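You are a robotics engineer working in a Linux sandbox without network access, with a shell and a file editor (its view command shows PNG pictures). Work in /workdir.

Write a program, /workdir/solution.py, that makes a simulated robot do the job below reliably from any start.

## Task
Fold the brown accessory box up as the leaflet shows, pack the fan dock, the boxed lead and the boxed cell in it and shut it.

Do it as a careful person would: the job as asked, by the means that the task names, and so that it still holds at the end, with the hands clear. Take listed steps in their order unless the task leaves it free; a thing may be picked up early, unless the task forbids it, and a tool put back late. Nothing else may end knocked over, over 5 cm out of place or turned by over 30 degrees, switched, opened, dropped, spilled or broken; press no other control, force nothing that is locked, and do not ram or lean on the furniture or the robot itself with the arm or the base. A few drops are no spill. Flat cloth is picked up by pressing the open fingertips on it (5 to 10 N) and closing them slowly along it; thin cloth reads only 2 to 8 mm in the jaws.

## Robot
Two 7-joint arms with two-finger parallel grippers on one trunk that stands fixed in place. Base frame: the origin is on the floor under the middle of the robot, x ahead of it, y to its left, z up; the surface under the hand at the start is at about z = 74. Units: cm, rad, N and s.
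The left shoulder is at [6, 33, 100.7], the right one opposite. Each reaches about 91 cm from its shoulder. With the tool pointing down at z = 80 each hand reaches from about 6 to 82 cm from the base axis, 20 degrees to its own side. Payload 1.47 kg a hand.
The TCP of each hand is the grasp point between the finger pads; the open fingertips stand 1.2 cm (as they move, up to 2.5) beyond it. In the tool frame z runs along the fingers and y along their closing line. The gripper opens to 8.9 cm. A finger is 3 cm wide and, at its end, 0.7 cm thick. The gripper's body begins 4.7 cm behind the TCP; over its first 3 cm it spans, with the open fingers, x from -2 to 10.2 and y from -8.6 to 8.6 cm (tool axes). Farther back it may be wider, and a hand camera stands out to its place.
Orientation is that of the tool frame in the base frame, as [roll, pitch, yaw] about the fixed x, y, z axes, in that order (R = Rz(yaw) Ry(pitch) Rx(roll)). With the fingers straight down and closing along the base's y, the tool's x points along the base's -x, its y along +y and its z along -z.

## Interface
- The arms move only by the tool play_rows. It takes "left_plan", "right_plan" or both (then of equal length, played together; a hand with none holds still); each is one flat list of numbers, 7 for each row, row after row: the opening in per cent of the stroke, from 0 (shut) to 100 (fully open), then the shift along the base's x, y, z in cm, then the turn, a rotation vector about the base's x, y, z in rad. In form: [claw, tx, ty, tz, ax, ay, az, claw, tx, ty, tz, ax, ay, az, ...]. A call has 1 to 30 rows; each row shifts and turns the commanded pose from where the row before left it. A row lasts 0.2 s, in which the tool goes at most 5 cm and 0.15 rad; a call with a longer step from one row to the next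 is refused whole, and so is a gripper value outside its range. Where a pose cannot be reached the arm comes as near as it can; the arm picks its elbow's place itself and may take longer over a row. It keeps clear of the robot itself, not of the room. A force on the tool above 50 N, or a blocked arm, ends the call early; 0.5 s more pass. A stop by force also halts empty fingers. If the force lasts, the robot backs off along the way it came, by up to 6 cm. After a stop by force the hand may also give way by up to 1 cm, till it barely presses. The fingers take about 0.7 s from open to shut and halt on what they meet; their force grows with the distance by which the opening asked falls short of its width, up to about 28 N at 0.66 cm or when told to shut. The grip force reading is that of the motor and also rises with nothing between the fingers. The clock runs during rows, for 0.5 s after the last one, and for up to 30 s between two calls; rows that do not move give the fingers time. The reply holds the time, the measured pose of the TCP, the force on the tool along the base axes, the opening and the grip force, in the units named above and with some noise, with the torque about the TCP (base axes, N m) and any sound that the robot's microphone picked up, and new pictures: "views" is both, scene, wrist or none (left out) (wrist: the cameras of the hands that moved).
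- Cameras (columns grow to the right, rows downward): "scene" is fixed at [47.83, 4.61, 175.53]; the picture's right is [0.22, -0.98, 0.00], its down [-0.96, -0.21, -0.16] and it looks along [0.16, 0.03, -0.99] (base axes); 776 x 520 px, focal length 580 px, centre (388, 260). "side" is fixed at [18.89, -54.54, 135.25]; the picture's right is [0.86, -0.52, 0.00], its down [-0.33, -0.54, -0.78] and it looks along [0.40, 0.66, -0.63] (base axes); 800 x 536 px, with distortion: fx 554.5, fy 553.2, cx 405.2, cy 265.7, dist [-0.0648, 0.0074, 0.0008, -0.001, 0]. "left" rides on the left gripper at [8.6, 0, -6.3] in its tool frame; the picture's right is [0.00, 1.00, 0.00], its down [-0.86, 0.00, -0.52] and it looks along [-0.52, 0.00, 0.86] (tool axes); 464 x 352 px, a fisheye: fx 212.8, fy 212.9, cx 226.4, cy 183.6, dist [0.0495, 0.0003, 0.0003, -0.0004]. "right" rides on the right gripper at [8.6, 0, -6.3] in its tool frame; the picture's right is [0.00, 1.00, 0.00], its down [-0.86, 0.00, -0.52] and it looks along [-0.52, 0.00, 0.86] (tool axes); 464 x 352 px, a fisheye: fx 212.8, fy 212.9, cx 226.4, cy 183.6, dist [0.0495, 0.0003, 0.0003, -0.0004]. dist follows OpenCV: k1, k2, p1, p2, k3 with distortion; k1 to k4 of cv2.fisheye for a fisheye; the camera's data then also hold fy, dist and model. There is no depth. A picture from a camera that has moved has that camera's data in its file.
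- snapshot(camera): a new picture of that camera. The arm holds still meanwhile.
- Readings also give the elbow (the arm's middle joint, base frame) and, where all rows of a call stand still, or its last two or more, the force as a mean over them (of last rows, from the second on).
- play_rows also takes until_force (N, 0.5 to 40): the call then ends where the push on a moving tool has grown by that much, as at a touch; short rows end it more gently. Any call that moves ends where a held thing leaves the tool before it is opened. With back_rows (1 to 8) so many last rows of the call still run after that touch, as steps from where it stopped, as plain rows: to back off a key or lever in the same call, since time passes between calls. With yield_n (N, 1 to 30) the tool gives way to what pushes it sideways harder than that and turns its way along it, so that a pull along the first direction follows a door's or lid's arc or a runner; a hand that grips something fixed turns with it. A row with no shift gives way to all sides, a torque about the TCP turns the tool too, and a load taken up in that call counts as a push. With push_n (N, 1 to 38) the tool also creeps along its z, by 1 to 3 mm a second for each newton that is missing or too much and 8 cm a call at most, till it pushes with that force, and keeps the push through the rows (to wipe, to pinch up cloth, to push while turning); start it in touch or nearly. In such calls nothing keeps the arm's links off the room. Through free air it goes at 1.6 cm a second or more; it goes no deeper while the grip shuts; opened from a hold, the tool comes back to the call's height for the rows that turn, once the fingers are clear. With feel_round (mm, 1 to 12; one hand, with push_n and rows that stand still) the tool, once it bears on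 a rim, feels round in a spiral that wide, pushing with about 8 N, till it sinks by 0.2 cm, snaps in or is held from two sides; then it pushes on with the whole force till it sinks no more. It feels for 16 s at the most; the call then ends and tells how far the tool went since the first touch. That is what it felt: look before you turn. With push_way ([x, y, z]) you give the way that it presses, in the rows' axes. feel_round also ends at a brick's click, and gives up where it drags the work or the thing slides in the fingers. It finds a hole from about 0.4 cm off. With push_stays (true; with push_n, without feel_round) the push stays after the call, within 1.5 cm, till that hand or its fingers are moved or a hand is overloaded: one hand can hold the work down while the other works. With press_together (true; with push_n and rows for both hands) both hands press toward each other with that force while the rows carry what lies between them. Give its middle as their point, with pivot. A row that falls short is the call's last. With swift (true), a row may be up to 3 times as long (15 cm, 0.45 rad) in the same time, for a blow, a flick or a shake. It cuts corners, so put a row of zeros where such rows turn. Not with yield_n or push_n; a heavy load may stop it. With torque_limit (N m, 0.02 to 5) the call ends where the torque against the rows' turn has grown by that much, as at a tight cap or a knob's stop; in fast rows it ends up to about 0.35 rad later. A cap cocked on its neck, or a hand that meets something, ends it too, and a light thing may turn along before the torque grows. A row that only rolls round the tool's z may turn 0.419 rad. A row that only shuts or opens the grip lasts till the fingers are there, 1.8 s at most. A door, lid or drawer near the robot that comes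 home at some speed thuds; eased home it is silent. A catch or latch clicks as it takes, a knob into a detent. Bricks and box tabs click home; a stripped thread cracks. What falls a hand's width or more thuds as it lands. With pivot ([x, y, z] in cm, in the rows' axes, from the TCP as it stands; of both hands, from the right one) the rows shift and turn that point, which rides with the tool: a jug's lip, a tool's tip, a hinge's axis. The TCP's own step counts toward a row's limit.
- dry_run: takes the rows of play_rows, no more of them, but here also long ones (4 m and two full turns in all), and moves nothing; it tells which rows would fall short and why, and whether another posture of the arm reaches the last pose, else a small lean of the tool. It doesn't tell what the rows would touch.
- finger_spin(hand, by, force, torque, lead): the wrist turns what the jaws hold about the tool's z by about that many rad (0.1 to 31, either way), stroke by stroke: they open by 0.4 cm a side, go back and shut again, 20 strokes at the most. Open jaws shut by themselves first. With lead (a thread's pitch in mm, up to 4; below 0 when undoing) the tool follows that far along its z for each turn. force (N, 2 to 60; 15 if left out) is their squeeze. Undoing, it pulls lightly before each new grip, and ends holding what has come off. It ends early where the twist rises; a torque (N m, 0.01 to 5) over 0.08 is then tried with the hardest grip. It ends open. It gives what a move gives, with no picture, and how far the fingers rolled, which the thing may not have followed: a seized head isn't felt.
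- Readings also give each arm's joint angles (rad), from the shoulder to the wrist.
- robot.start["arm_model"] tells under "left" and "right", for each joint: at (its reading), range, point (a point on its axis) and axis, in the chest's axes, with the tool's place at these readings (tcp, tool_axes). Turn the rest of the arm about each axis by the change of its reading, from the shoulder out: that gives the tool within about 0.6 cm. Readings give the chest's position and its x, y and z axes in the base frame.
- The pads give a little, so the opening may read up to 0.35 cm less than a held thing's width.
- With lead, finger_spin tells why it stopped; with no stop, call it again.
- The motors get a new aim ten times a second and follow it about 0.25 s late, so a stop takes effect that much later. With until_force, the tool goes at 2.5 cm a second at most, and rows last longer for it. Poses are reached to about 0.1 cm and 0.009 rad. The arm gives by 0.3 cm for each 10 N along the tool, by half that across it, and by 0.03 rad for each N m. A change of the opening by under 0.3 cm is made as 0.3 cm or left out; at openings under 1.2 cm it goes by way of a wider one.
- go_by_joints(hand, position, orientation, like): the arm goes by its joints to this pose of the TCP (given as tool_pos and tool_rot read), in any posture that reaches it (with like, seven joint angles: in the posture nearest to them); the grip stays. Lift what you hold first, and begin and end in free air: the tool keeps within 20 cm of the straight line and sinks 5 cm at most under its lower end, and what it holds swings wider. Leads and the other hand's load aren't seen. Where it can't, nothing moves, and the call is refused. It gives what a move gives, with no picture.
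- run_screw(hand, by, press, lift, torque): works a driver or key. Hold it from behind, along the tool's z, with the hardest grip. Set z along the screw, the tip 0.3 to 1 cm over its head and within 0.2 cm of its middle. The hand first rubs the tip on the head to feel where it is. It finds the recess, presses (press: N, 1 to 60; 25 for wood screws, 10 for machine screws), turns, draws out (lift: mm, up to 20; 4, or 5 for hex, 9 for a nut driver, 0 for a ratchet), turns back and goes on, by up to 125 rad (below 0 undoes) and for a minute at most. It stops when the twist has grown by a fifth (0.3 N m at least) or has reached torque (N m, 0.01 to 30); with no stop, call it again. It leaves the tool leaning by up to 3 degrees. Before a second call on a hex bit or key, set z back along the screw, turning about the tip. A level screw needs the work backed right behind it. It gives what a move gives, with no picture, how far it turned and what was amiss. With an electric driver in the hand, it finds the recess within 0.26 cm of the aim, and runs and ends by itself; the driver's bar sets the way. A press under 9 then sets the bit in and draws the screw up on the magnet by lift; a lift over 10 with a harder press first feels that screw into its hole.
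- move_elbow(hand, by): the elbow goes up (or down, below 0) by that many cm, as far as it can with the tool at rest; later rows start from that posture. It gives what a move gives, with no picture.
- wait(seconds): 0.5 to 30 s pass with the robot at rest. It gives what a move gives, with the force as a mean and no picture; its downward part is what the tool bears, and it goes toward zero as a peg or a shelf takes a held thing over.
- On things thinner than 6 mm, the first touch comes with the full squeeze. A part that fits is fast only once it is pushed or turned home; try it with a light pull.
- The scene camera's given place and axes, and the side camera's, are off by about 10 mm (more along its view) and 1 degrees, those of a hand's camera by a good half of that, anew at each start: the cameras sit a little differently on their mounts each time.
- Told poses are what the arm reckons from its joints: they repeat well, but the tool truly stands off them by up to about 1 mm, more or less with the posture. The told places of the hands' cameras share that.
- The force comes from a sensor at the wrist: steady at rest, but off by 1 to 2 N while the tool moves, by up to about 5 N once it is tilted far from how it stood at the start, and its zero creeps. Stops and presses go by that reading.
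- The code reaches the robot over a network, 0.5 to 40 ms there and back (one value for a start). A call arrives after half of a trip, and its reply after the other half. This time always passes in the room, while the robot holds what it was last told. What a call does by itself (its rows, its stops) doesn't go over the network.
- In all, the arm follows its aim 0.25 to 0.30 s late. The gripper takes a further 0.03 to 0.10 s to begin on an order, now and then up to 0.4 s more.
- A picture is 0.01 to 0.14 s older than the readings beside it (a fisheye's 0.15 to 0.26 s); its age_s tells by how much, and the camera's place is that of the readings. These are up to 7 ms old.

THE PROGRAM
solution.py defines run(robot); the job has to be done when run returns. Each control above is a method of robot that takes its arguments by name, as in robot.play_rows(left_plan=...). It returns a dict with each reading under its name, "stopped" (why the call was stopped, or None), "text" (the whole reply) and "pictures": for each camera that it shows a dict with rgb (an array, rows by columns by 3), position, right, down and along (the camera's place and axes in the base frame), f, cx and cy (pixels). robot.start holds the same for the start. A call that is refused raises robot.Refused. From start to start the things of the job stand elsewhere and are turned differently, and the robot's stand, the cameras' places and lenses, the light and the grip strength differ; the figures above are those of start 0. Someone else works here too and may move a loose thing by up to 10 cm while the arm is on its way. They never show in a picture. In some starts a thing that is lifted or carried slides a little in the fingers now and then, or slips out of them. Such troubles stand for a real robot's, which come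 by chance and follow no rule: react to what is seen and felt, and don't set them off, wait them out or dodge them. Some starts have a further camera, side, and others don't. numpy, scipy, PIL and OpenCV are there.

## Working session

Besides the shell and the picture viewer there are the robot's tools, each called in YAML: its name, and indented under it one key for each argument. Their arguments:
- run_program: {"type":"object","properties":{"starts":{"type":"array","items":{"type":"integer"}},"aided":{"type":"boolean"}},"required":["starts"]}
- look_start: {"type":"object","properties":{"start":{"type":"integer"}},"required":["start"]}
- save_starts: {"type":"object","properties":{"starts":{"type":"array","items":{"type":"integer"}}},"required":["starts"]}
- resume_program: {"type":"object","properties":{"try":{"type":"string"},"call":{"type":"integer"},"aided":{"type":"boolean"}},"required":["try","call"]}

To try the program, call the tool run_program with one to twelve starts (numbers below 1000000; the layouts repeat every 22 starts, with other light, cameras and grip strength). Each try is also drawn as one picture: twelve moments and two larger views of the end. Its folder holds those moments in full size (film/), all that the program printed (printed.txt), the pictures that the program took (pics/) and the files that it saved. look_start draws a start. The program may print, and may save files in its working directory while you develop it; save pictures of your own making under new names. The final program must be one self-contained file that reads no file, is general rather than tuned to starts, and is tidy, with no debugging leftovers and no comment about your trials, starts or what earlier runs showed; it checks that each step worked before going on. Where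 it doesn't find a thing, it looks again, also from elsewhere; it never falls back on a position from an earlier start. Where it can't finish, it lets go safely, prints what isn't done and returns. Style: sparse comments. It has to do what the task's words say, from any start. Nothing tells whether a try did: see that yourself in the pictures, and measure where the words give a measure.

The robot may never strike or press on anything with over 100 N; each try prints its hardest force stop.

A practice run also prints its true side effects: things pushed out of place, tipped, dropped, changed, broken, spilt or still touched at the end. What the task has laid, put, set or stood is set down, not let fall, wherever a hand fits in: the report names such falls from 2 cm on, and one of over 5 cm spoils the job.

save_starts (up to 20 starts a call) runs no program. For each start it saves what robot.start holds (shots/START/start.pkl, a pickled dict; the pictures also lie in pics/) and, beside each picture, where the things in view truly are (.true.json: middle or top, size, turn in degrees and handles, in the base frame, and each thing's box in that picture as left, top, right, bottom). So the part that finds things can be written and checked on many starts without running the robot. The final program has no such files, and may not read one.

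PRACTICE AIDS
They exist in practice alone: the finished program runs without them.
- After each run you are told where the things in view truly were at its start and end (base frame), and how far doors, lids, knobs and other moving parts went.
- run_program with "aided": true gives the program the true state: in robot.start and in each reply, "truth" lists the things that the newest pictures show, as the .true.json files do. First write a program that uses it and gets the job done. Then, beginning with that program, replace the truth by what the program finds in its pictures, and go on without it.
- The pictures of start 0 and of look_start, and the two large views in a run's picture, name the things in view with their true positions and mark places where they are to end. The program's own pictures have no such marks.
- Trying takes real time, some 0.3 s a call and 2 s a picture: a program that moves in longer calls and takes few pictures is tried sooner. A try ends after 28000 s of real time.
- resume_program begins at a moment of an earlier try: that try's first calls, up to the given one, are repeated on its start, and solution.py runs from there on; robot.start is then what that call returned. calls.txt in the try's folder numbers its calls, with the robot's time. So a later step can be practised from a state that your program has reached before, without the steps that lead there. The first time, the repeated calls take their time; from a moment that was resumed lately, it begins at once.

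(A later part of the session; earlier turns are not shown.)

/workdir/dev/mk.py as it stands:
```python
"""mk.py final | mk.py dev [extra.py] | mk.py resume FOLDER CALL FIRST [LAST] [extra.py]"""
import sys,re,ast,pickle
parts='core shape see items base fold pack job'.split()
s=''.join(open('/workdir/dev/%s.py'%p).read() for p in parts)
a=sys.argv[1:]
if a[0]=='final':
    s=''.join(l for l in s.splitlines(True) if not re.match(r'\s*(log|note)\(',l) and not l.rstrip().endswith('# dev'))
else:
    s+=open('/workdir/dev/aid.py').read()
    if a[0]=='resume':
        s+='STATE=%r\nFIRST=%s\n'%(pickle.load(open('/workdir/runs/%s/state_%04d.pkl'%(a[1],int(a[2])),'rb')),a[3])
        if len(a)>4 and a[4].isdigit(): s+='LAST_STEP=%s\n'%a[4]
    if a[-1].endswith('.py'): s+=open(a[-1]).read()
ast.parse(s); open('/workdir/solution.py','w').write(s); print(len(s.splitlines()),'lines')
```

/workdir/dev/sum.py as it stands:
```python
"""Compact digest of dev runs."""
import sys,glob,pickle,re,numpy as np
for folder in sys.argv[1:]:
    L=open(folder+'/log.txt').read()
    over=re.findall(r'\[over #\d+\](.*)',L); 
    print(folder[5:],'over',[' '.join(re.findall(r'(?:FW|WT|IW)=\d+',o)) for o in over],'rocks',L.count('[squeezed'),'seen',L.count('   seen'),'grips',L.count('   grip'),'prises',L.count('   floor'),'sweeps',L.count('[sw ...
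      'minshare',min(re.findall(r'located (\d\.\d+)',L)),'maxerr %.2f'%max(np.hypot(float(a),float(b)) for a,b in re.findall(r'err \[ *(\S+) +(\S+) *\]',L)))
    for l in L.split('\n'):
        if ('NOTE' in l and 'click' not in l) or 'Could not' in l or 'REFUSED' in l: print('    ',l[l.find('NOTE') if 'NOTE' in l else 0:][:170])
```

run_program:
  starts: [111,114,116,117,120]

```text
start 111: the program ran to its end; ended at 998 s after 617 calls; force stops 0; side effects: none; picture: runs/069_start111/film.png
truly, at the start (base frame, cm): brown accessory box middle [60.5, -5.6, 74.1], turned -158.0 degrees; fan dock middle [46.0, 15.4, 75.0], turned -124.0 degrees; brown accessory box inside top [60.5, -5.7, 74.3], turned -158.0 degrees; boxed lead middle [61.3, 26.1, 74.9], turned 45.0 degrees; boxed cell middle [53.5, -57.9, 75.0], turned -13.0 degrees; brown accessory box inner wall middle [54.3, 9.3, 74.1], turned to -0.0 degrees (shut 90.0, open 0.0); brown accessory box wall top middle [55.4, 6.8, 74.1], turned to -0.0 degrees (shut 90.0, open 0.0); brown accessory box right front ear middle [45.2, -0.3, 74.1], turned to -0.0 degrees (shut 90.0, open 0.0); brown accessory box front wall middle [56.4, 4.2, 74.1], turned to -0.0 degrees (shut 90.0, open 0.0); brown accessory box right back ear middle [53.3, -20.0, 74.1], turned to 0.0 degrees (shut 90.0, open 0.0); brown accessory box right side middle [49.3, -10.2, 74.1], turned to 0.0 degrees (shut 90.0, open 0.0); brown accessory box left front ear middle [67.6, 9.0, 74.1], turned to -0.0 degrees (shut 90.0, open 0.0); brown accessory box right lid wing middle [58.2, -29.3, 74.1], turned to 0.0 degrees (shut 90.0, open 0.0); brown accessory box back wall middle [64.5, -15.4, 74.1], turned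 to -0.0 degrees (shut 90.0, open 0.0); brown accessory box left side middle [71.7, -1.0, 74.1], turned to 0.0 degrees (shut 90.0, open 0.0); brown accessory box lid middle [68.4, -24.8, 74.1], turned to 0.0 degrees (shut 90.0, open 0.0)
truly, at the end (base frame, cm): brown accessory box middle [54.7, 6.0, 74.1], turned -179.0 degrees; fan dock middle [59.5, 6.0, 75.3], turned -89.0 degrees; boxed lead middle [51.8, 8.4, 75.2], turned -179.0 degrees; boxed cell middle [51.6, 3.0, 75.3], turned -179.0 degrees; brown accessory box wall top middle [54.5, 13.9, 79.1], turned to 81.3 degrees (shut 90.0, open 0.0); brown accessory box front wall middle [54.5, 14.2, 76.6], turned to 89.5 degrees (shut 90.0, open 0.0); brown accessory box lid flap middle [54.5, 13.0, 77.6], turned to 88.8 degrees (shut 90.0, open 0.0); brown accessory box inner wall middle [54.5, 13.5, 76.7], turned to 97.8 degrees (shut 90.0, open 0.0); brown accessory box left front ear middle [61.3, 14.0, 76.6], turned to 89.6 degrees (shut 90.0, open 0.0); brown accessory box right lid wing middle [45.8, 5.5, 77.5], turned to 98.3 degrees (shut 90.0, open 0.0); brown accessory box right side middle [45.0, 5.8, 76.6], turned to 89.4 degrees (shut 90.0, open 0.0); brown accessory box lid middle [54.7, 5.3, 79.4], turned to 90.4 degrees (shut 90.0, open 0.0); brown accessory box right back ear middle [47.9, -2.0, 76.6], turned to 89.4 degrees (shut 90.0, open 0.0); brown accessory box back wall middle [54.8, -2.3, 76.6], turned to 87.3 degrees (shut 90.0, open 0.0); brown accessory box left lid wing middle [63.7, 5.8, 77.5], turned to 96.8 degrees (shut 90.0, open 0.0); brown accessory box left side middle [64.4, 6.2, 76.6], turned to 89.4 degrees (shut 90.0, open 0.0)
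truly, parts that move: brown accessory box inner wall turns from 90 (shut) to 0 (open) degrees: -0 at the start, -3.5 to 108.2 on the way, 97.8 at the end; brown accessory box wall top turns from 90 (shut) to 0 (open) degrees: -0 at the start, -0 to 127.4 on the way, 81.3 at the end; brown accessory box right front ear turns from 90 (shut) to 0 (open) degrees: -0 at the start, -4.3 to 136.1 on the way, 89.6 at the end; brown accessory box front wall turns from 90 (shut) to 0 (open) degrees: -0 at the start, -0 to 90.9 on the way, 89.5 at the end; brown accessory box right back ear turns from 90 (shut) to 0 (open) degrees: 0 at the start, -4.3 to 156.1 on the way, 89.4 at the end; brown accessory box right side turns from 90 (shut) to 0 (open) degrees: 0 at the start, 0 to 136.6 on the way, 89.4 at the end; brown accessory box left front ear turns from 90 (shut) to 0 (open) degrees: -0 at the start, -2.8 to 136.7 on the way, 89.6 at the end; brown accessory box right lid wing turns from 90 (shut) to 0 (open) degrees: 0 at the start, 0 to 165.3 on the way, 98.3 at the end
The box is folded, packed and shut.

start 114: the program ran to its end; ended at 895 s after 571 calls; force stops 0; side effects: none; picture: runs/069_start114/film.png
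truly, at the start (base frame, cm): brown accessory box middle [59.5, 2.6, 74.1], turned -165.0 degrees; fan dock middle [51.1, 37.3, 75.0], turned 60.0 degrees; brown accessory box inside top [59.5, 2.5, 74.3], turned -165.0 degrees; boxed lead middle [68.2, 32.4, 74.9], turned -85.0 degrees; boxed cell middle [60.2, -41.0, 75.0], turned 83.0 degrees; brown accessory box right lid wing middle [54.4, -20.6, 74.1], turned to 0.0 degrees (shut 90.0, open 0.0); brown accessory box right back ear middle [50.6, -10.8, 74.1], turned to 0.0 degrees (shut 90.0, open 0.0); brown accessory box lid middle [65.0, -17.3, 74.1], turned to 0.0 degrees (shut 90.0, open 0.0); brown accessory box back wall middle [62.3, -7.6, 74.1], turned to -0.0 degrees (shut 90.0, open 0.0); brown accessory box right side middle [47.8, -0.6, 74.1], turned to 0.0 degrees (shut 90.0, open 0.0); brown accessory box lid flap middle [67.6, -26.6, 74.1], turned to 0.0 degrees (shut 90.0, open 0.0); brown accessory box inner wall middle [55.2, 18.2, 74.1], turned to -0.0 degrees (shut 90.0, open 0.0); brown accessory box right front ear middle [45.0, 9.8, 74.1], turned to -0.0 degrees (shut 90.0, open 0.0); brown accessory box wall top middle [55.9, 15.6, 74.1], turned to -0.0 degrees (shut 90.0, open 0.0); brown accessory box front wall middle [56.7, 12.9, 74.1], turned to -0.0 degrees (shut 90.0, open 0.0); brown accessory box left lid wing middle [75.8, -14.7, 74.1], turned to 0.0 degrees (shut 90.0, open 0.0)
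truly, at the end (base frame, cm): brown accessory box middle [54.6, 5.9, 74.1], turned -180.0 degrees; fan dock middle [59.3, 6.4, 75.3], turned 90.0 degrees; brown accessory box inside top [54.6, 5.7, 74.3], turned -180.0 degrees; boxed lead middle [51.4, 8.5, 75.2], turned 0.0 degrees; boxed cell middle [51.5, 3.1, 75.3], turned 0.0 degrees; brown accessory box right front ear middle [47.8, 13.7, 76.6], turned to 89.6 degrees (shut 90.0, open 0.0); brown accessory box wall top middle [54.5, 13.7, 79.1], turned to 82.1 degrees (shut 90.0, open 0.0); brown accessory box front wall middle [54.5, 14.0, 76.6], turned to 89.5 degrees (shut 90.0, open 0.0); brown accessory box lid flap middle [54.5, 12.9, 77.7], turned to 89.0 degrees (shut 90.0, open 0.0); brown accessory box inner wall middle [54.5, 13.3, 76.7], turned to 97.0 degrees (shut 90.0, open 0.0); brown accessory box left front ear middle [61.3, 13.7, 76.6], turned to 89.6 degrees (shut 90.0, open 0.0); brown accessory box right lid wing middle [45.6, 5.5, 77.5], turned to 97.4 degrees (shut 90.0, open 0.0); brown accessory box right side middle [44.9, 5.8, 76.6], turned to 89.5 degrees (shut 90.0, open 0.0); brown accessory box lid middle [54.6, 5.1, 79.4], turned to 90.3 degrees (shut 90.0, open 0.0); brown accessory box right back ear middle [47.7, -1.9, 76.6], turned to 90.8 degrees (shut 90.0, open 0.0); brown accessory box back wall middle [54.6, -2.4, 76.6], turned to 87.4 degrees (shut 90.0, open 0.0)
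truly, parts that move: brown accessory box right lid wing turns from 90 (shut) to 0 (open) degrees: 0 at the start, 0 to 164.4 on the way, 97.4 at the end; brown accessory box right back ear turns from 90 (shut) to 0 (open) degrees: 0 at the start, -2.7 to 157.1 on the way, 90.8 at the end; brown accessory box lid turns from 90 (shut) to 0 (open) degrees: 0 at the start, -0.6 to 91.6 on the way, 90.3 at the end; brown accessory box back wall turns from 90 (shut) to 0 (open) degrees: -0 at the start, -0.4 to 90.6 on the way, 87.4 at the end; brown accessory box right side turns from 90 (shut) to 0 (open) degrees: 0 at the start, 0 to 135.8 on the way, 89.5 at the end; brown accessory box lid flap turns from 90 (shut) to 0 (open) degrees: 0 at the start, -0.1 to 141.4 on the way, 89 at the end; brown accessory box inner wall turns from 90 (shut) to 0 (open) degrees: -0 at the start, -3.6 to 108.6 on the way, 97 at the end; brown accessory box right front ear turns from 90 (shut) to 0 (open) degrees: -0 at the start, -2.7 to 135.4 on the way, 89.6 at the end
The box is folded, packed and shut.

start 116: the program ran to its end; ended at 966 s after 612 calls; force stops 0; side effects: none; picture: runs/069_start116/film.png
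truly, at the start (base frame, cm): brown accessory box middle [52.9, 2.4, 74.1], turned -177.0 degrees; fan dock middle [61.7, 37.5, 75.0], turned 128.0 degrees; brown accessory box inside top [52.9, 2.2, 74.3], turned -177.0 degrees; boxed lead middle [44.6, 30.1, 74.9], turned 170.0 degrees; boxed cell middle [63.6, -37.1, 75.0], turned 110.0 degrees; brown accessory box inner wall middle [52.0, 18.5, 74.1], turned to -0.0 degrees (shut 90.0, open 0.0); brown accessory box wall top middle [52.2, 15.8, 74.1], turned to -0.0 degrees (shut 90.0, open 0.0); brown accessory box front wall middle [52.3, 13.0, 74.1], turned to -0.0 degrees (shut 90.0, open 0.0); brown accessory box right front ear middle [40.2, 12.5, 74.1], turned to -0.0 degrees (shut 90.0, open 0.0); brown accessory box left front ear middle [64.4, 13.7, 74.1], turned to -0.0 degrees (shut 90.0, open 0.0); brown accessory box right back ear middle [41.3, -8.8, 74.1], turned to 0.0 degrees (shut 90.0, open 0.0); brown accessory box right lid wing middle [42.9, -19.2, 74.1], turned to 0.0 degrees (shut 90.0, open 0.0); brown accessory box back wall middle [53.4, -8.2, 74.1], turned to -0.0 degrees (shut 90.0, open 0.0); brown accessory box right side middle [40.8, 1.8, 74.1], turned to 0.0 degrees (shut 90.0, open 0.0); brown accessory box lid middle [53.9, -18.3, 74.1], turned to 0.0 degrees (shut 90.0, open 0.0); brown accessory box left side middle [65.0, 3.0, 74.1], turned to 0.0 degrees (shut 90.0, open 0.0)
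truly, at the end (base frame, cm): brown accessory box middle [53.3, 5.9, 74.1], turned -179.0 degrees; boxed cell middle [50.1, 3.1, 75.3], turned -180.0 degrees; brown accessory box wall top middle [53.2, 13.7, 79.1], turned to 81.5 degrees (shut 90.0, open 0.0); brown accessory box right front ear middle [46.5, 13.6, 76.6], turned to 89.6 degrees (shut 90.0, open 0.0); brown accessory box front wall middle [53.2, 14.0, 76.6], turned to 89.5 degrees (shut 90.0, open 0.0); brown accessory box lid flap middle [53.2, 12.9, 77.7], turned to 89.2 degrees (shut 90.0, open 0.0); brown accessory box inner wall middle [53.2, 13.3, 76.7], turned to 97.5 degrees (shut 90.0, open 0.0); brown accessory box right lid wing middle [44.3, 5.4, 77.5], turned to 97.4 degrees (shut 90.0, open 0.0); brown accessory box right side middle [43.6, 5.8, 76.6], turned to 89.4 degrees (shut 90.0, open 0.0); brown accessory box lid middle [53.3, 5.1, 79.4], turned to 90.0 degrees (shut 90.0, open 0.0); brown accessory box right back ear middle [46.4, -2.0, 76.6], turned to 91.1 degrees (shut 90.0, open 0.0); brown accessory box back wall middle [53.4, -2.4, 76.6], turned to 87.4 degrees (shut 90.0, open 0.0); brown accessory box left lid wing middle [62.2, 5.6, 77.5], turned to 97.2 degrees (shut 90.0, open 0.0); brown accessory box left side middle [63.0, 5.9, 76.6], turned to 89.5 degrees (shut 90.0, open 0.0); brown accessory box left back ear middle [60.3, -1.8, 76.6], turned to 91.1 degrees (shut 90.0, open 0.0)
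truly, parts that move: brown accessory box inner wall turns from 90 (shut) to 0 (open) degrees: -0 at the start, -3 to 109.1 on the way, 97.5 at the end; brown accessory box wall top turns from 90 (shut) to 0 (open) degrees: -0 at the start, -0 to 125.5 on the way, 81.5 at the end; brown accessory box front wall turns from 90 (shut) to 0 (open) degrees: -0 at the start, -0 to 90.5 on the way, 89.5 at the end; brown accessory box right front ear turns from 90 (shut) to 0 (open) degrees: -0 at the start, -5.7 to 133.9 on the way, 89.6 at the end; brown accessory box left front ear turns from 90 (shut) to 0 (open) degrees: -0 at the start, -2.6 to 134.3 on the way, 89.6 at the end; brown accessory box right back ear turns from 90 (shut) to 0 (open) degrees: 0 at the start, -5.7 to 158.6 on the way, 91.1 at the end; brown accessory box right lid wing turns from 90 (shut) to 0 (open) degrees: 0 at the start, 0 to 163.9 on the way, 97.4 at the end; brown accessory box back wall turns from 90 (shut) to 0 (open) degrees: -0 at the start, -0.3 to 90.6 on the way, 87.4 at the end
The box is folded, packed and shut.

start 117: the program ran to its end; ended at 899 s after 564 calls; force stops 0; side effects: none; picture: runs/069_start117/film.png
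truly, at the start (base frame, cm): brown accessory box middle [65.7, 1.2, 74.1], turned 150.0 degrees; fan dock middle [76.1, 38.4, 75.0], turned -56.0 degrees; brown accessory box inside top [65.7, 1.0, 74.3], turned 150.0 degrees; boxed lead middle [65.8, 33.1, 74.9], turned -129.0 degrees; boxed cell middle [51.1, -45.5, 75.0], turned -28.0 degrees; brown accessory box right front ear middle [60.6, 16.5, 74.1], turned to -0.0 degrees (shut 90.0, open 0.0); brown accessory box right lid wing middle [45.7, -11.6, 74.1], turned to 0.0 degrees (shut 90.0, open 0.0); brown accessory box right side middle [55.2, 7.2, 74.1], turned to 0.0 degrees (shut 90.0, open 0.0); brown accessory box lid flap middle [50.6, -25.2, 74.1], turned to 0.0 degrees (shut 90.0, open 0.0); brown accessory box lid middle [55.4, -16.8, 74.1], turned to 0.0 degrees (shut 90.0, open 0.0); brown accessory box right back ear middle [50.0, -2.0, 74.1], turned to 0.0 degrees (shut 90.0, open 0.0); brown accessory box back wall middle [60.5, -8.1, 74.1], turned to -0.0 degrees (shut 90.0, open 0.0); brown accessory box left lid wing middle [64.9, -22.6, 74.1], turned to 0.0 degrees (shut 90.0, open 0.0); brown accessory box front wall middle [71.0, 10.4, 74.1], turned to -0.0 degrees (shut 90.0, open 0.0); brown accessory box wall top middle [72.4, 12.8, 74.1], turned to -0.0 degrees (shut 90.0, open 0.0); brown accessory box inner wall middle [73.8, 15.2, 74.1], turned to 0.0 degrees (shut 90.0, open 0.0)
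truly, at the end (base frame, cm): brown accessory box middle [53.5, 5.7, 74.1], turned -180.0 degrees; fan dock middle [58.2, 5.7, 75.3], turned -90.0 degrees; boxed lead middle [50.2, 8.2, 75.2], turned 180.0 degrees; boxed cell middle [50.5, 2.8, 75.3], turned 0.0 degrees; brown accessory box right front ear middle [46.8, 13.5, 76.6], turned to 89.6 degrees (shut 90.0, open 0.0); brown accessory box wall top middle [53.5, 13.5, 79.1], turned to 81.7 degrees (shut 90.0, open 0.0); brown accessory box front wall middle [53.5, 13.8, 76.6], turned to 89.5 degrees (shut 90.0, open 0.0); brown accessory box lid flap middle [53.5, 12.7, 77.8], turned to 89.3 degrees (shut 90.0, open 0.0); brown accessory box inner wall middle [53.5, 13.1, 76.7], turned to 97.4 degrees (shut 90.0, open 0.0); brown accessory box left front ear middle [60.3, 13.5, 76.6], turned to 89.6 degrees (shut 90.0, open 0.0); brown accessory box right lid wing middle [44.6, 5.3, 77.6], turned to 96.6 degrees (shut 90.0, open 0.0); brown accessory box right side middle [43.9, 5.6, 76.6], turned to 89.5 degrees (shut 90.0, open 0.0); brown accessory box lid middle [53.5, 4.9, 79.4], turned to 89.7 degrees (shut 90.0, open 0.0); brown accessory box back wall middle [53.6, -2.6, 76.6], turned to 87.3 degrees (shut 90.0, open 0.0); brown accessory box left lid wing middle [62.5, 5.4, 77.6], turned to 96.5 degrees (shut 90.0, open 0.0); brown accessory box left side middle [63.2, 5.7, 76.6], turned to 89.5 degrees (shut 90.0, open 0.0)
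truly, parts that move: brown accessory box right front ear turns from 90 (shut) to 0 (open) degrees: -0 at the start, -2.1 to 134.3 on the way, 89.6 at the end; brown accessory box right lid wing turns from 90 (shut) to 0 (open) degrees: 0 at the start, 0 to 162.6 on the way, 96.6 at the end; brown accessory box right side turns from 90 (shut) to 0 (open) degrees: 0 at the start, 0 to 135.4 on the way, 89.5 at the end; brown accessory box lid flap turns from 90 (shut) to 0 (open) degrees: 0 at the start, -0.1 to 141.3 on the way, 89.3 at the end; brown accessory box lid turns from 90 (shut) to 0 (open) degrees: 0 at the start, -0.5 to 91.3 on the way, 89.7 at the end; brown accessory box right back ear turns from 90 (shut) to 0 (open) degrees: 0 at the start, -2.1 to 158.2 on the way, 90.8 at the end; brown accessory box back wall turns from 90 (shut) to 0 (open) degrees: -0 at the start, -0.4 to 90.7 on the way, 87.3 at the end; brown accessory box left lid wing turns from 90 (shut) to 0 (open) degrees: 0 at the start, 0 to 162.7 on the way, 96.5 at the end
The box is folded, packed and shut.

start 120: the program ran to its end; ended at 1339 s after 840 calls; force stops 0; side effects: none; picture: runs/069_start120/film.png
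truly, at the start (base frame, cm): brown accessory box middle [53.2, 15.7, 74.1], turned 157.0 degrees; fan dock middle [49.6, 37.2, 75.0], turned -28.0 degrees; brown accessory box inside top [53.2, 15.5, 74.3], turned 157.0 degrees; boxed lead middle [49.6, 47.5, 74.9], turned 10.0 degrees; boxed cell middle [54.0, -35.3, 75.0], turned 10.0 degrees; brown accessory box left back ear middle [60.2, 1.2, 74.1], turned to 0.0 degrees (shut 90.0, open 0.0); brown accessory box left lid wing middle [55.2, -8.0, 74.1], turned to 0.0 degrees (shut 90.0, open 0.0); brown accessory box back wall middle [49.1, 5.9, 74.1], turned to -0.0 degrees (shut 90.0, open 0.0); brown accessory box lid middle [45.1, -3.4, 74.1], turned to -0.0 degrees (shut 90.0, open 0.0); brown accessory box left side middle [64.4, 10.9, 74.1], turned to 0.0 degrees (shut 90.0, open 0.0); brown accessory box lid flap middle [41.4, -12.3, 74.1], turned to 0.0 degrees (shut 90.0, open 0.0); brown accessory box right lid wing middle [34.8, 0.6, 74.1], turned to 0.0 degrees (shut 90.0, open 0.0); brown accessory box right back ear middle [38.0, 10.7, 74.1], turned to 0.0 degrees (shut 90.0, open 0.0); brown accessory box right front ear middle [46.3, 30.3, 74.1], turned to -0.0 degrees (shut 90.0, open 0.0); box leaflet middle [85.4, 9.9, 87.3], turned -82.0 degrees; brown accessory box left front ear middle [68.6, 20.8, 74.1], turned to -0.0 degrees (shut 90.0, open 0.0)
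truly, at the end (base frame, cm): brown accessory box middle [51.7, 5.8, 74.1], turned -179.0 degrees; fan dock middle [56.5, 5.8, 75.3], turned 0.0 degrees; brown accessory box inside top [51.7, 5.6, 74.3], turned -179.0 degrees; boxed lead middle [48.7, 8.2, 75.2], turned 1.0 degrees; boxed cell middle [48.5, 2.9, 75.3], turned 1.0 degrees; brown accessory box wall top middle [51.6, 13.6, 79.1], turned to 82.8 degrees (shut 90.0, open 0.0); brown accessory box right front ear middle [44.8, 13.5, 76.6], turned to 89.6 degrees (shut 90.0, open 0.0); brown accessory box front wall middle [51.6, 14.0, 76.6], turned to 89.5 degrees (shut 90.0, open 0.0); brown accessory box lid flap middle [51.6, 12.8, 77.7], turned to 88.9 degrees (shut 90.0, open 0.0); brown accessory box inner wall middle [51.6, 13.3, 76.7], turned to 96.3 degrees (shut 90.0, open 0.0); brown accessory box left front ear middle [58.3, 13.7, 76.6], turned to 89.6 degrees (shut 90.0, open 0.0); brown accessory box right lid wing middle [42.7, 5.3, 77.5], turned to 97.0 degrees (shut 90.0, open 0.0); brown accessory box right side middle [42.0, 5.7, 76.6], turned to 89.4 degrees (shut 90.0, open 0.0); brown accessory box lid middle [51.7, 5.0, 79.4], turned to 90.3 degrees (shut 90.0, open 0.0); brown accessory box right back ear middle [44.9, -2.1, 76.6], turned to 89.7 degrees (shut 90.0, open 0.0); brown accessory box back wall middle [51.8, -2.5, 76.6], turned to 87.3 degrees (shut 90.0, open 0.0)
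truly, parts that move: brown accessory box left back ear turns from 90 (shut) to 0 (open) degrees: 0 at the start, -2.9 to 157.4 on the way, 89.6 at the end; brown accessory box left lid wing turns from 90 (shut) to 0 (open) degrees: 0 at the start, 0 to 165.3 on the way, 97.8 at the end; brown accessory box back wall turns from 90 (shut) to 0 (open) degrees: -0 at the start, -0.2 to 90.6 on the way, 87.3 at the end; brown accessory box lid turns from 90 (shut) to 0 (open) degrees: -0 at the start, -0.8 to 91.3 on the way, 90.3 at the end; brown accessory box left side turns from 90 (shut) to 0 (open) degrees: 0 at the start, 0 to 135.9 on the way, 89.4 at the end; brown accessory box lid flap turns from 90 (shut) to 0 (open) degrees: 0 at the start, -0.1 to 141 on the way, 88.9 at the end; brown accessory box right lid wing turns from 90 (shut) to 0 (open) degrees: 0 at the start, -0.1 to 163.5 on the way, 97 at the end; brown accessory box right back ear turns from 90 (shut) to 0 (open) degrees: 0 at the start, -4.2 to 156.2 on the way, 89.7 at the end
Could not crease the lid's wings and flap: the near wing does not stay up
Could not crease the lid's wings and flap: the near wing does not stay up
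The box is folded, packed and shut.
```

```bash
cd /workdir && cp solution.py dev/final_069.py; for f in 065_start15 065_start19 066_start16 068_start20 068_start8 066_start2 066_start17 068_start5; do echo $f; grep -h "rolled #" runs/$f/log.txt | tail -1 | sed 's/[nf]S=[0-9]*//g; s/[nf]FE=[0-9]*//g; s/ #[0-9]*//g' | tr -s ' ' | tr '\n' ' '; grep -h "squeezed #\|pulled #" runs/$f/log.txt | sed 's/[nf]S=[0-9]*//g; s/[nf]FE=[0-9]*//g; s/ #[0-9]*//g' | tr -s ' ' | tr '\n' '|'; echo; done; python3 dev/mk.py dev
```

```text
065_start15
2.84 [-0.9 3.9 8.4] [rolled] IW=42 2.09 [-1.1 -3.5 7.5] [squeezed] FW=89 WT=96 IW=63|1.87 [-2.7 -2.9 9. ] [squeezed] WT=87 IW=77|1.66 [-4. -2.1 10.8] [squeezed] 45.8 6.2 -179 t0 WT=79 IW=89|0.94 [-1.2 2.6 6.6] [squeezed] WT=71 IW=109| [pulled] FW=90 WT=80 IW=101|
065_start19
2.88 [-1.7 3.9 9.3] [rolled] IW=40 2.03 [-1. -4.1 8.9] [squeezed] FW=89 WT=96 IW=64|1.8 [-2.8 -2.8 9.6] [squeezed] WT=84 IW=81|1.48 [-4.1 -1.1 9.7] [squeezed] WT=75 IW=96|0.92 [-1. 1.7 6.6] [squeezed] 46.3 6.0 -180 t0 WT=72 IW=108| [pulled] FW=90 WT=80 IW=100|
066_start16
2.87 [-2. 1.5 7.3] [rolled] IW=43 1.99 [-0.8 -4.6 9.3] [squeezed] FW=89 WT=93 IW=67|1.65 [-2.6 -2.3 7.7] [squeezed] WT=79 IW=89|1.08 [-2.8 1.8 8.6] [squeezed] WT=70 IW=108| [pulled] 53.3 6.1 -179 t0 FW=90|0.94 [ 0.3 -1. 3.4] [squeezed] WT=73| [pulled] WT=80 IW=101|
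068_start20
2.86 [-0.8 1.9 7.2] [rolled] IW=44 2.04 [-2.3 -6. 7. ] [squeezed] WT=94 IW=66|1.67 [-2.7 -3.6 8.2] [squeezed] WT=80 IW=87|1.05 [-1.6 0.7 8.4] [squeezed] WT=70 IW=109| [pulled] |0.92 [1. 0.9 4.7] [squeezed] WT=72| [pulled] WT=80 IW=101|
068_start8
2.8 [-1.3 0.8 7.7] [rolled] IW=44 1.95 [-2.5 -5.9 9.4] [squeezed] WT=90 IW=72|1.4 [-4.2 -4.1 9.1] [squeezed] WT=73 IW=99|0.95 [ 1.1 -3. 2.9] [squeezed] FW=90 IW=108| [pulled] WT=80 IW=100|
066_start2
2.65 [-1.1 3.8 7.2] [rolled] IW=49 0.92 [-3.4 0.5 8.1] [squeezed] WT=74 IW=107| [pulled] WT=80 IW=101|
066_start17
2.72 [-0.4 2. 7.8] [rolled] FW=89 IW=46 1.01 [-6.1 1. 12.4] [squeezed] WT=70 IW=109| [pulled] FW=90 WT=80 IW=100|
068_start5
2.85 [0.2 3.2 8.9] [rolled] IW=41 1.79 [-2. -2.4 9.3] [squeezed] 54.4 6.0 -180 t0 FW=89 WT=86 IW=78|0.96 [-3.3 2. 9.5] [squeezed] 54.4 5.9 -180 t0 WT=80 IW=100| [pulled] FW=90|
1669 lines
```

run_program:
  starts: [120,121,122]
  aided: true

```text
start 120: the program ran to its end; ended at 1041 s after 718 calls; force stops 0; side effects: none; picture: runs/070_start120/film.png
truly, at the start (base frame, cm): brown accessory box middle [53.2, 15.7, 74.1], turned 157.0 degrees; fan dock middle [49.6, 37.2, 75.0], turned -28.0 degrees; brown accessory box inside top [53.2, 15.5, 74.3], turned 157.0 degrees; boxed lead middle [49.6, 47.5, 74.9], turned 10.0 degrees; boxed cell middle [54.0, -35.3, 75.0], turned 10.0 degrees; brown accessory box left back ear middle [60.2, 1.2, 74.1], turned to 0.0 degrees (shut 90.0, open 0.0); brown accessory box left lid wing middle [55.2, -8.0, 74.1], turned to 0.0 degrees (shut 90.0, open 0.0); brown accessory box back wall middle [49.1, 5.9, 74.1], turned to -0.0 degrees (shut 90.0, open 0.0); brown accessory box lid middle [45.1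, -3.4, 74.1], turned to -0.0 degrees (shut 90.0, open 0.0); brown accessory box left side middle [64.4, 10.9, 74.1], turned to 0.0 degrees (shut 90.0, open 0.0); brown accessory box lid flap middle [41.4, -12.3, 74.1], turned to 0.0 degrees (shut 90.0, open 0.0); brown accessory box right lid wing middle [34.8, 0.6, 74.1], turned to 0.0 degrees (shut 90.0, open 0.0); brown accessory box right back ear middle [38.0, 10.7, 74.1], turned to 0.0 degrees (shut 90.0, open 0.0); brown accessory box right front ear middle [46.3, 30.3, 74.1], turned to -0.0 degrees (shut 90.0, open 0.0); box leaflet middle [85.4, 9.9, 87.3], turned -82.0 degrees; brown accessory box left front ear middle [68.6, 20.8, 74.1], turned to -0.0 degrees (shut 90.0, open 0.0)
truly, at the end (base frame, cm): brown accessory box middle [51.6, 6.0, 74.1], turned -179.0 degrees; fan dock middle [56.3, 5.9, 75.3], turned 0.0 degrees; brown accessory box inside top [51.6, 5.8, 74.3], turned -179.0 degrees; boxed lead middle [48.5, 8.3, 75.2], turned 1.0 degrees; boxed cell middle [48.4, 3.0, 75.3], turned 1.0 degrees; brown accessory box wall top middle [51.5, 13.8, 79.1], turned to 82.6 degrees (shut 90.0, open 0.0); brown accessory box right front ear middle [44.7, 13.7, 76.6], turned to 89.6 degrees (shut 90.0, open 0.0); brown accessory box lid flap middle [51.5, 13.0, 78.8], turned to 91.1 degrees (shut 90.0, open 0.0); brown accessory box front wall middle [51.5, 14.2, 76.6], turned to 89.5 degrees (shut 90.0, open 0.0); brown accessory box inner wall middle [51.5, 13.5, 76.7], turned to 96.5 degrees (shut 90.0, open 0.0); brown accessory box left front ear middle [58.2, 14.0, 76.6], turned to 89.6 degrees (shut 90.0, open 0.0); brown accessory box right lid wing middle [42.6, 5.5, 78.1], turned to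 96.6 degrees (shut 90.0, open 0.0); brown accessory box lid middle [51.6, 5.2, 79.9], turned to 86.3 degrees (shut 90.0, open 0.0); brown accessory box right side middle [41.9, 5.8, 76.6], turned to 89.4 degrees (shut 90.0, open 0.0); brown accessory box right back ear middle [44.8, -2.0, 76.6], turned to 89.4 degrees (shut 90.0, open 0.0); brown accessory box left lid wing middle [60.6, 5.9, 78.1], turned to 96.3 degrees (shut 90.0, open 0.0)
truly, parts that move: brown accessory box left back ear turns from 90 (shut) to 0 (open) degrees: 0 at the start, -2.5 to 158 on the way, 89.4 at the end; brown accessory box left lid wing turns from 90 (shut) to 0 (open) degrees: 0 at the start, 0 to 162.5 on the way, 96.3 at the end; brown accessory box back wall turns from 90 (shut) to 0 (open) degrees: -0 at the start, -0.2 to 90.6 on the way, 86.9 at the end; brown accessory box lid turns from 90 (shut) to 0 (open) degrees: -0 at the start, -0.7 to 91.3 on the way, 86.3 at the end; brown accessory box left side turns from 90 (shut) to 0 (open) degrees: 0 at the start, 0 to 135.7 on the way, 89.5 at the end; brown accessory box lid flap turns from 90 (shut) to 0 (open) degrees: 0 at the start, -0.1 to 141.9 on the way, 91.1 at the end; brown accessory box right lid wing turns from 90 (shut) to 0 (open) degrees: 0 at the start, 0 to 162.7 on the way, 96.6 at the end; brown accessory box right back ear turns from 90 (shut) to 0 (open) degrees: 0 at the start, -6.9 to 154.9 on the way, 89.4 at the end
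The box is folded, packed and shut.

start 121: the program ran to its end; ended at 1015 s after 725 calls; force stops 0; side effects: none; picture: runs/070_start121/film.png
truly, at the start (base frame, cm): brown accessory box middle [51.3, 11.1, 74.1], turned -171.0 degrees; fan dock middle [61.6, 39.8, 75.0], turned -37.0 degrees; brown accessory box inside top [51.3, 10.9, 74.3], turned -171.0 degrees; boxed lead middle [41.6, 34.7, 74.9], turned 26.0 degrees; boxed cell middle [73.6, -28.8, 75.0], turned 151.0 degrees; brown accessory box right back ear middle [41.0, -1.3, 74.1], turned to 0.0 degrees (shut 90.0, open 0.0); brown accessory box inner wall middle [48.8, 27.0, 74.1], turned to -0.0 degrees (shut 90.0, open 0.0); brown accessory box right lid wing middle [43.6, -11.4, 74.1], turned to 0.0 degrees (shut 90.0, open 0.0); brown accessory box wall top middle [49.2, 24.3, 74.1], turned to -0.0 degrees (shut 90.0, open 0.0); brown accessory box right front ear middle [37.7, 19.8, 74.1], turned to -0.0 degrees (shut 90.0, open 0.0); brown accessory box front wall middle [49.6, 21.6, 74.1], turned to -0.0 degrees (shut 90.0, open 0.0); brown accessory box right side middle [39.3, 9.2, 74.1], turned to 0.0 degrees (shut 90.0, open 0.0); brown accessory box back wall middle [52.9, 0.6, 74.1], turned to -0.0 degrees (shut 90.0, open 0.0); brown accessory box lid middle [54.5, -9.4, 74.1], turned to 0.0 degrees (shut 90.0, open 0.0); brown accessory box left front ear middle [61.6, 23.5, 74.1], turned to -0.0 degrees (shut 90.0, open 0.0); brown accessory box lid flap middle [56.0, -19.0, 74.1], turned to 0.0 degrees (shut 90.0, open 0.0)
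truly, at the end (base frame, cm): brown accessory box middle [49.0, 5.9, 74.1], turned -179.0 degrees; fan dock middle [53.8, 5.8, 75.3], turned 0.0 degrees; boxed lead middle [45.8, 8.4, 75.2], turned 0.0 degrees; boxed cell middle [45.9, 3.1, 75.3], turned -180.0 degrees; brown accessory box wall top middle [48.9, 13.7, 79.1], turned to 81.3 degrees (shut 90.0, open 0.0); brown accessory box right front ear middle [42.1, 13.6, 76.6], turned to 89.6 degrees (shut 90.0, open 0.0); brown accessory box front wall middle [48.9, 14.1, 76.6], turned to 89.5 degrees (shut 90.0, open 0.0); brown accessory box lid flap middle [48.9, 12.9, 77.5], turned to 88.6 degrees (shut 90.0, open 0.0); brown accessory box inner wall middle [48.9, 13.3, 76.7], turned to 97.8 degrees (shut 90.0, open 0.0); brown accessory box left front ear middle [55.6, 13.8, 76.6], turned to 89.6 degrees (shut 90.0, open 0.0); brown accessory box lid middle [49.0, 5.2, 79.3], turned to 90.8 degrees (shut 90.0, open 0.0); brown accessory box right lid wing middle [40.0, 5.4, 77.4], turned to 98.3 degrees (shut 90.0, open 0.0); brown accessory box right side middle [39.3, 5.8, 76.6], turned to 89.6 degrees (shut 90.0, open 0.0); brown accessory box left lid wing middle [57.9, 5.6, 77.4], turned to 97.8 degrees (shut 90.0, open 0.0); brown accessory box left side middle [58.6, 6.0, 76.6], turned to 89.6 degrees (shut 90.0, open 0.0); brown accessory box back wall middle [49.0, -2.4, 76.6], turned to 87.4 degrees (shut 90.0, open 0.0)
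truly, parts that move: brown accessory box right back ear turns from 90 (shut) to 0 (open) degrees: 0 at the start, -6.4 to 158.1 on the way, 90.6 at the end; brown accessory box inner wall turns from 90 (shut) to 0 (open) degrees: -0 at the start, -1 to 108.1 on the way, 97.8 at the end; brown accessory box right lid wing turns from 90 (shut) to 0 (open) degrees: 0 at the start, 0 to 165.5 on the way, 98.3 at the end; brown accessory box wall top turns from 90 (shut) to 0 (open) degrees: -0 at the start, -0 to 129.4 on the way, 81.3 at the end; brown accessory box right front ear turns from 90 (shut) to 0 (open) degrees: -0 at the start, -6.4 to 133.8 on the way, 89.6 at the end; brown accessory box front wall turns from 90 (shut) to 0 (open) degrees: -0 at the start, -0 to 91.1 on the way, 89.5 at the end; brown accessory box right side turns from 90 (shut) to 0 (open) degrees: 0 at the start, 0 to 137.6 on the way, 89.6 at the end; brown accessory box back wall turns from 90 (shut) to 0 (open) degrees: -0 at the start, -0.2 to 90.6 on the way, 87.4 at the end
Could not roll the front wall over and lock it: the inner wall's tabs did not click into their slots
The box is folded, packed and shut.

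start 122: the program ran to its end; ended at 950 s after 652 calls; force stops 0; side effects: none; picture: runs/070_start122/film.png
truly, at the start (base frame, cm): brown accessory box middle [62.7, 8.6, 74.1], turned -171.0 degrees; fan dock middle [74.4, 31.8, 75.0], turned 18.0 degrees; brown accessory box inside top [62.8, 8.4, 74.3], turned -171.0 degrees; boxed lead middle [57.5, 45.1, 74.9], turned 125.0 degrees; boxed cell middle [74.3, -31.0, 75.0], turned 99.0 degrees; brown accessory box right lid wing middle [55.0, -13.9, 74.1], turned to 0.0 degrees (shut 90.0, open 0.0); brown accessory box right back ear middle [52.4, -3.7, 74.1], turned to 0.0 degrees (shut 90.0, open 0.0); brown accessory box right front ear middle [49.1, 17.3, 74.1], turned to -0.0 degrees (shut 90.0, open 0.0); brown accessory box right side middle [50.8, 6.7, 74.1], turned to 0.0 degrees (shut 90.0, open 0.0); brown accessory box lid middle [66.0, -11.9, 74.1], turned to 0.0 degrees (shut 90.0, open 0.0); brown accessory box back wall middle [64.4, -1.9, 74.1], turned to -0.0 degrees (shut 90.0, open 0.0); brown accessory box inner wall middle [60.2, 24.6, 74.1], turned to -0.0 degrees (shut 90.0, open 0.0); brown accessory box lid flap middle [67.4, -21.4, 74.1], turned to 0.0 degrees (shut 90.0, open 0.0); brown accessory box wall top middle [60.6, 21.9, 74.1], turned to -0.0 degrees (shut 90.0, open 0.0); brown accessory box front wall middle [61.1, 19.1, 74.1], turned to -0.0 degrees (shut 90.0, open 0.0)
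truly, at the end (base frame, cm): brown accessory box middle [53.1, 6.1, 74.1], turned -179.0 degrees; fan dock middle [58.0, 5.9, 75.3], turned 1.0 degrees; brown accessory box inside top [53.1, 5.9, 74.3], turned -179.0 degrees; boxed lead middle [50.1, 8.4, 75.2], turned -179.0 degrees; boxed cell middle [49.9, 3.1, 75.3], turned -179.0 degrees; brown accessory box wall top middle [53.0, 13.9, 79.1], turned to 84.5 degrees (shut 90.0, open 0.0); brown accessory box right front ear middle [46.3, 13.8, 76.6], turned to 89.6 degrees (shut 90.0, open 0.0); brown accessory box front wall middle [53.0, 14.3, 76.6], turned to 89.4 degrees (shut 90.0, open 0.0); brown accessory box lid flap middle [53.0, 13.1, 77.5], turned to 88.7 degrees (shut 90.0, open 0.0); brown accessory box inner wall middle [53.0, 13.5, 76.7], turned to 94.6 degrees (shut 90.0, open 0.0); brown accessory box left front ear middle [59.7, 14.0, 76.6], turned to 89.6 degrees (shut 90.0, open 0.0); brown accessory box right lid wing middle [44.2, 5.6, 77.4], turned to 97.8 degrees (shut 90.0, open 0.0); brown accessory box right side middle [43.5, 5.9, 76.6], turned to 89.5 degrees (shut 90.0, open 0.0); brown accessory box lid middle [53.2, 5.4, 79.3], turned to 90.6 degrees (shut 90.0, open 0.0); brown accessory box right back ear middle [46.4, -1.8, 76.6], turned to 90.6 degrees (shut 90.0, open 0.0); brown accessory box back wall middle [53.3, -2.2, 76.6], turned to 87.4 degrees (shut 90.0, open 0.0)
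truly, parts that move: brown accessory box right lid wing turns from 90 (shut) to 0 (open) degrees: 0 at the start, -0.1 to 164.6 on the way, 97.8 at the end; brown accessory box right back ear turns from 90 (shut) to 0 (open) degrees: 0 at the start, -3.9 to 156 on the way, 90.6 at the end; brown accessory box right front ear turns from 90 (shut) to 0 (open) degrees: -0 at the start, -3.9 to 134.8 on the way, 89.6 at the end; brown accessory box right side turns from 90 (shut) to 0 (open) degrees: 0 at the start, 0 to 136.4 on the way, 89.5 at the end; brown accessory box lid turns from 90 (shut) to 0 (open) degrees: 0 at the start, -0.8 to 91.9 on the way, 90.6 at the end; brown accessory box back wall turns from 90 (shut) to 0 (open) degrees: -0 at the start, -0.4 to 90.6 on the way, 87.4 at the end; brown accessory box inner wall turns from 90 (shut) to 0 (open) degrees: -0 at the start, -4.4 to 101.9 on the way, 94.6 at the end; brown accessory box lid flap turns from 90 (shut) to 0 (open) degrees: 0 at the start, -0.1 to 141.4 on the way, 88.7 at the end
The box is folded, packed and shut.
```

```bash
cd /workdir && ls runs | tail -20 && python3 dev/sum.py runs/070*
```

```text
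065_start15
065_start19
065_start20
066_start16
066_start17
066_start2
066_start20
067_start20
068_start20
068_start3
068_start5
068_start8
069_start111
069_start114
069_start116
069_start117
069_start120
070_start120
070_start121
070_start122
070_start120 over ['FW=6 WT=127 IW=11'] rocks 1 seen 6 grips 5 prises 9 sweeps 8 holds 7 minshare 0.79 maxerr 0.43
070_start121 over ['FW=9 WT=129 IW=11'] rocks 6 seen 4 grips 4 prises 6 sweeps 5 holds 8 minshare 0.83 maxerr 0.40
     Could not roll the front wall over and lock it: the inner wall's tabs did not click into their slots
070_start122 over ['FW=3 WT=128 IW=10'] rocks 2 seen 6 grips 5 prises 6 sweeps 5 holds 7 minshare 0.70 maxerr 0.38
```

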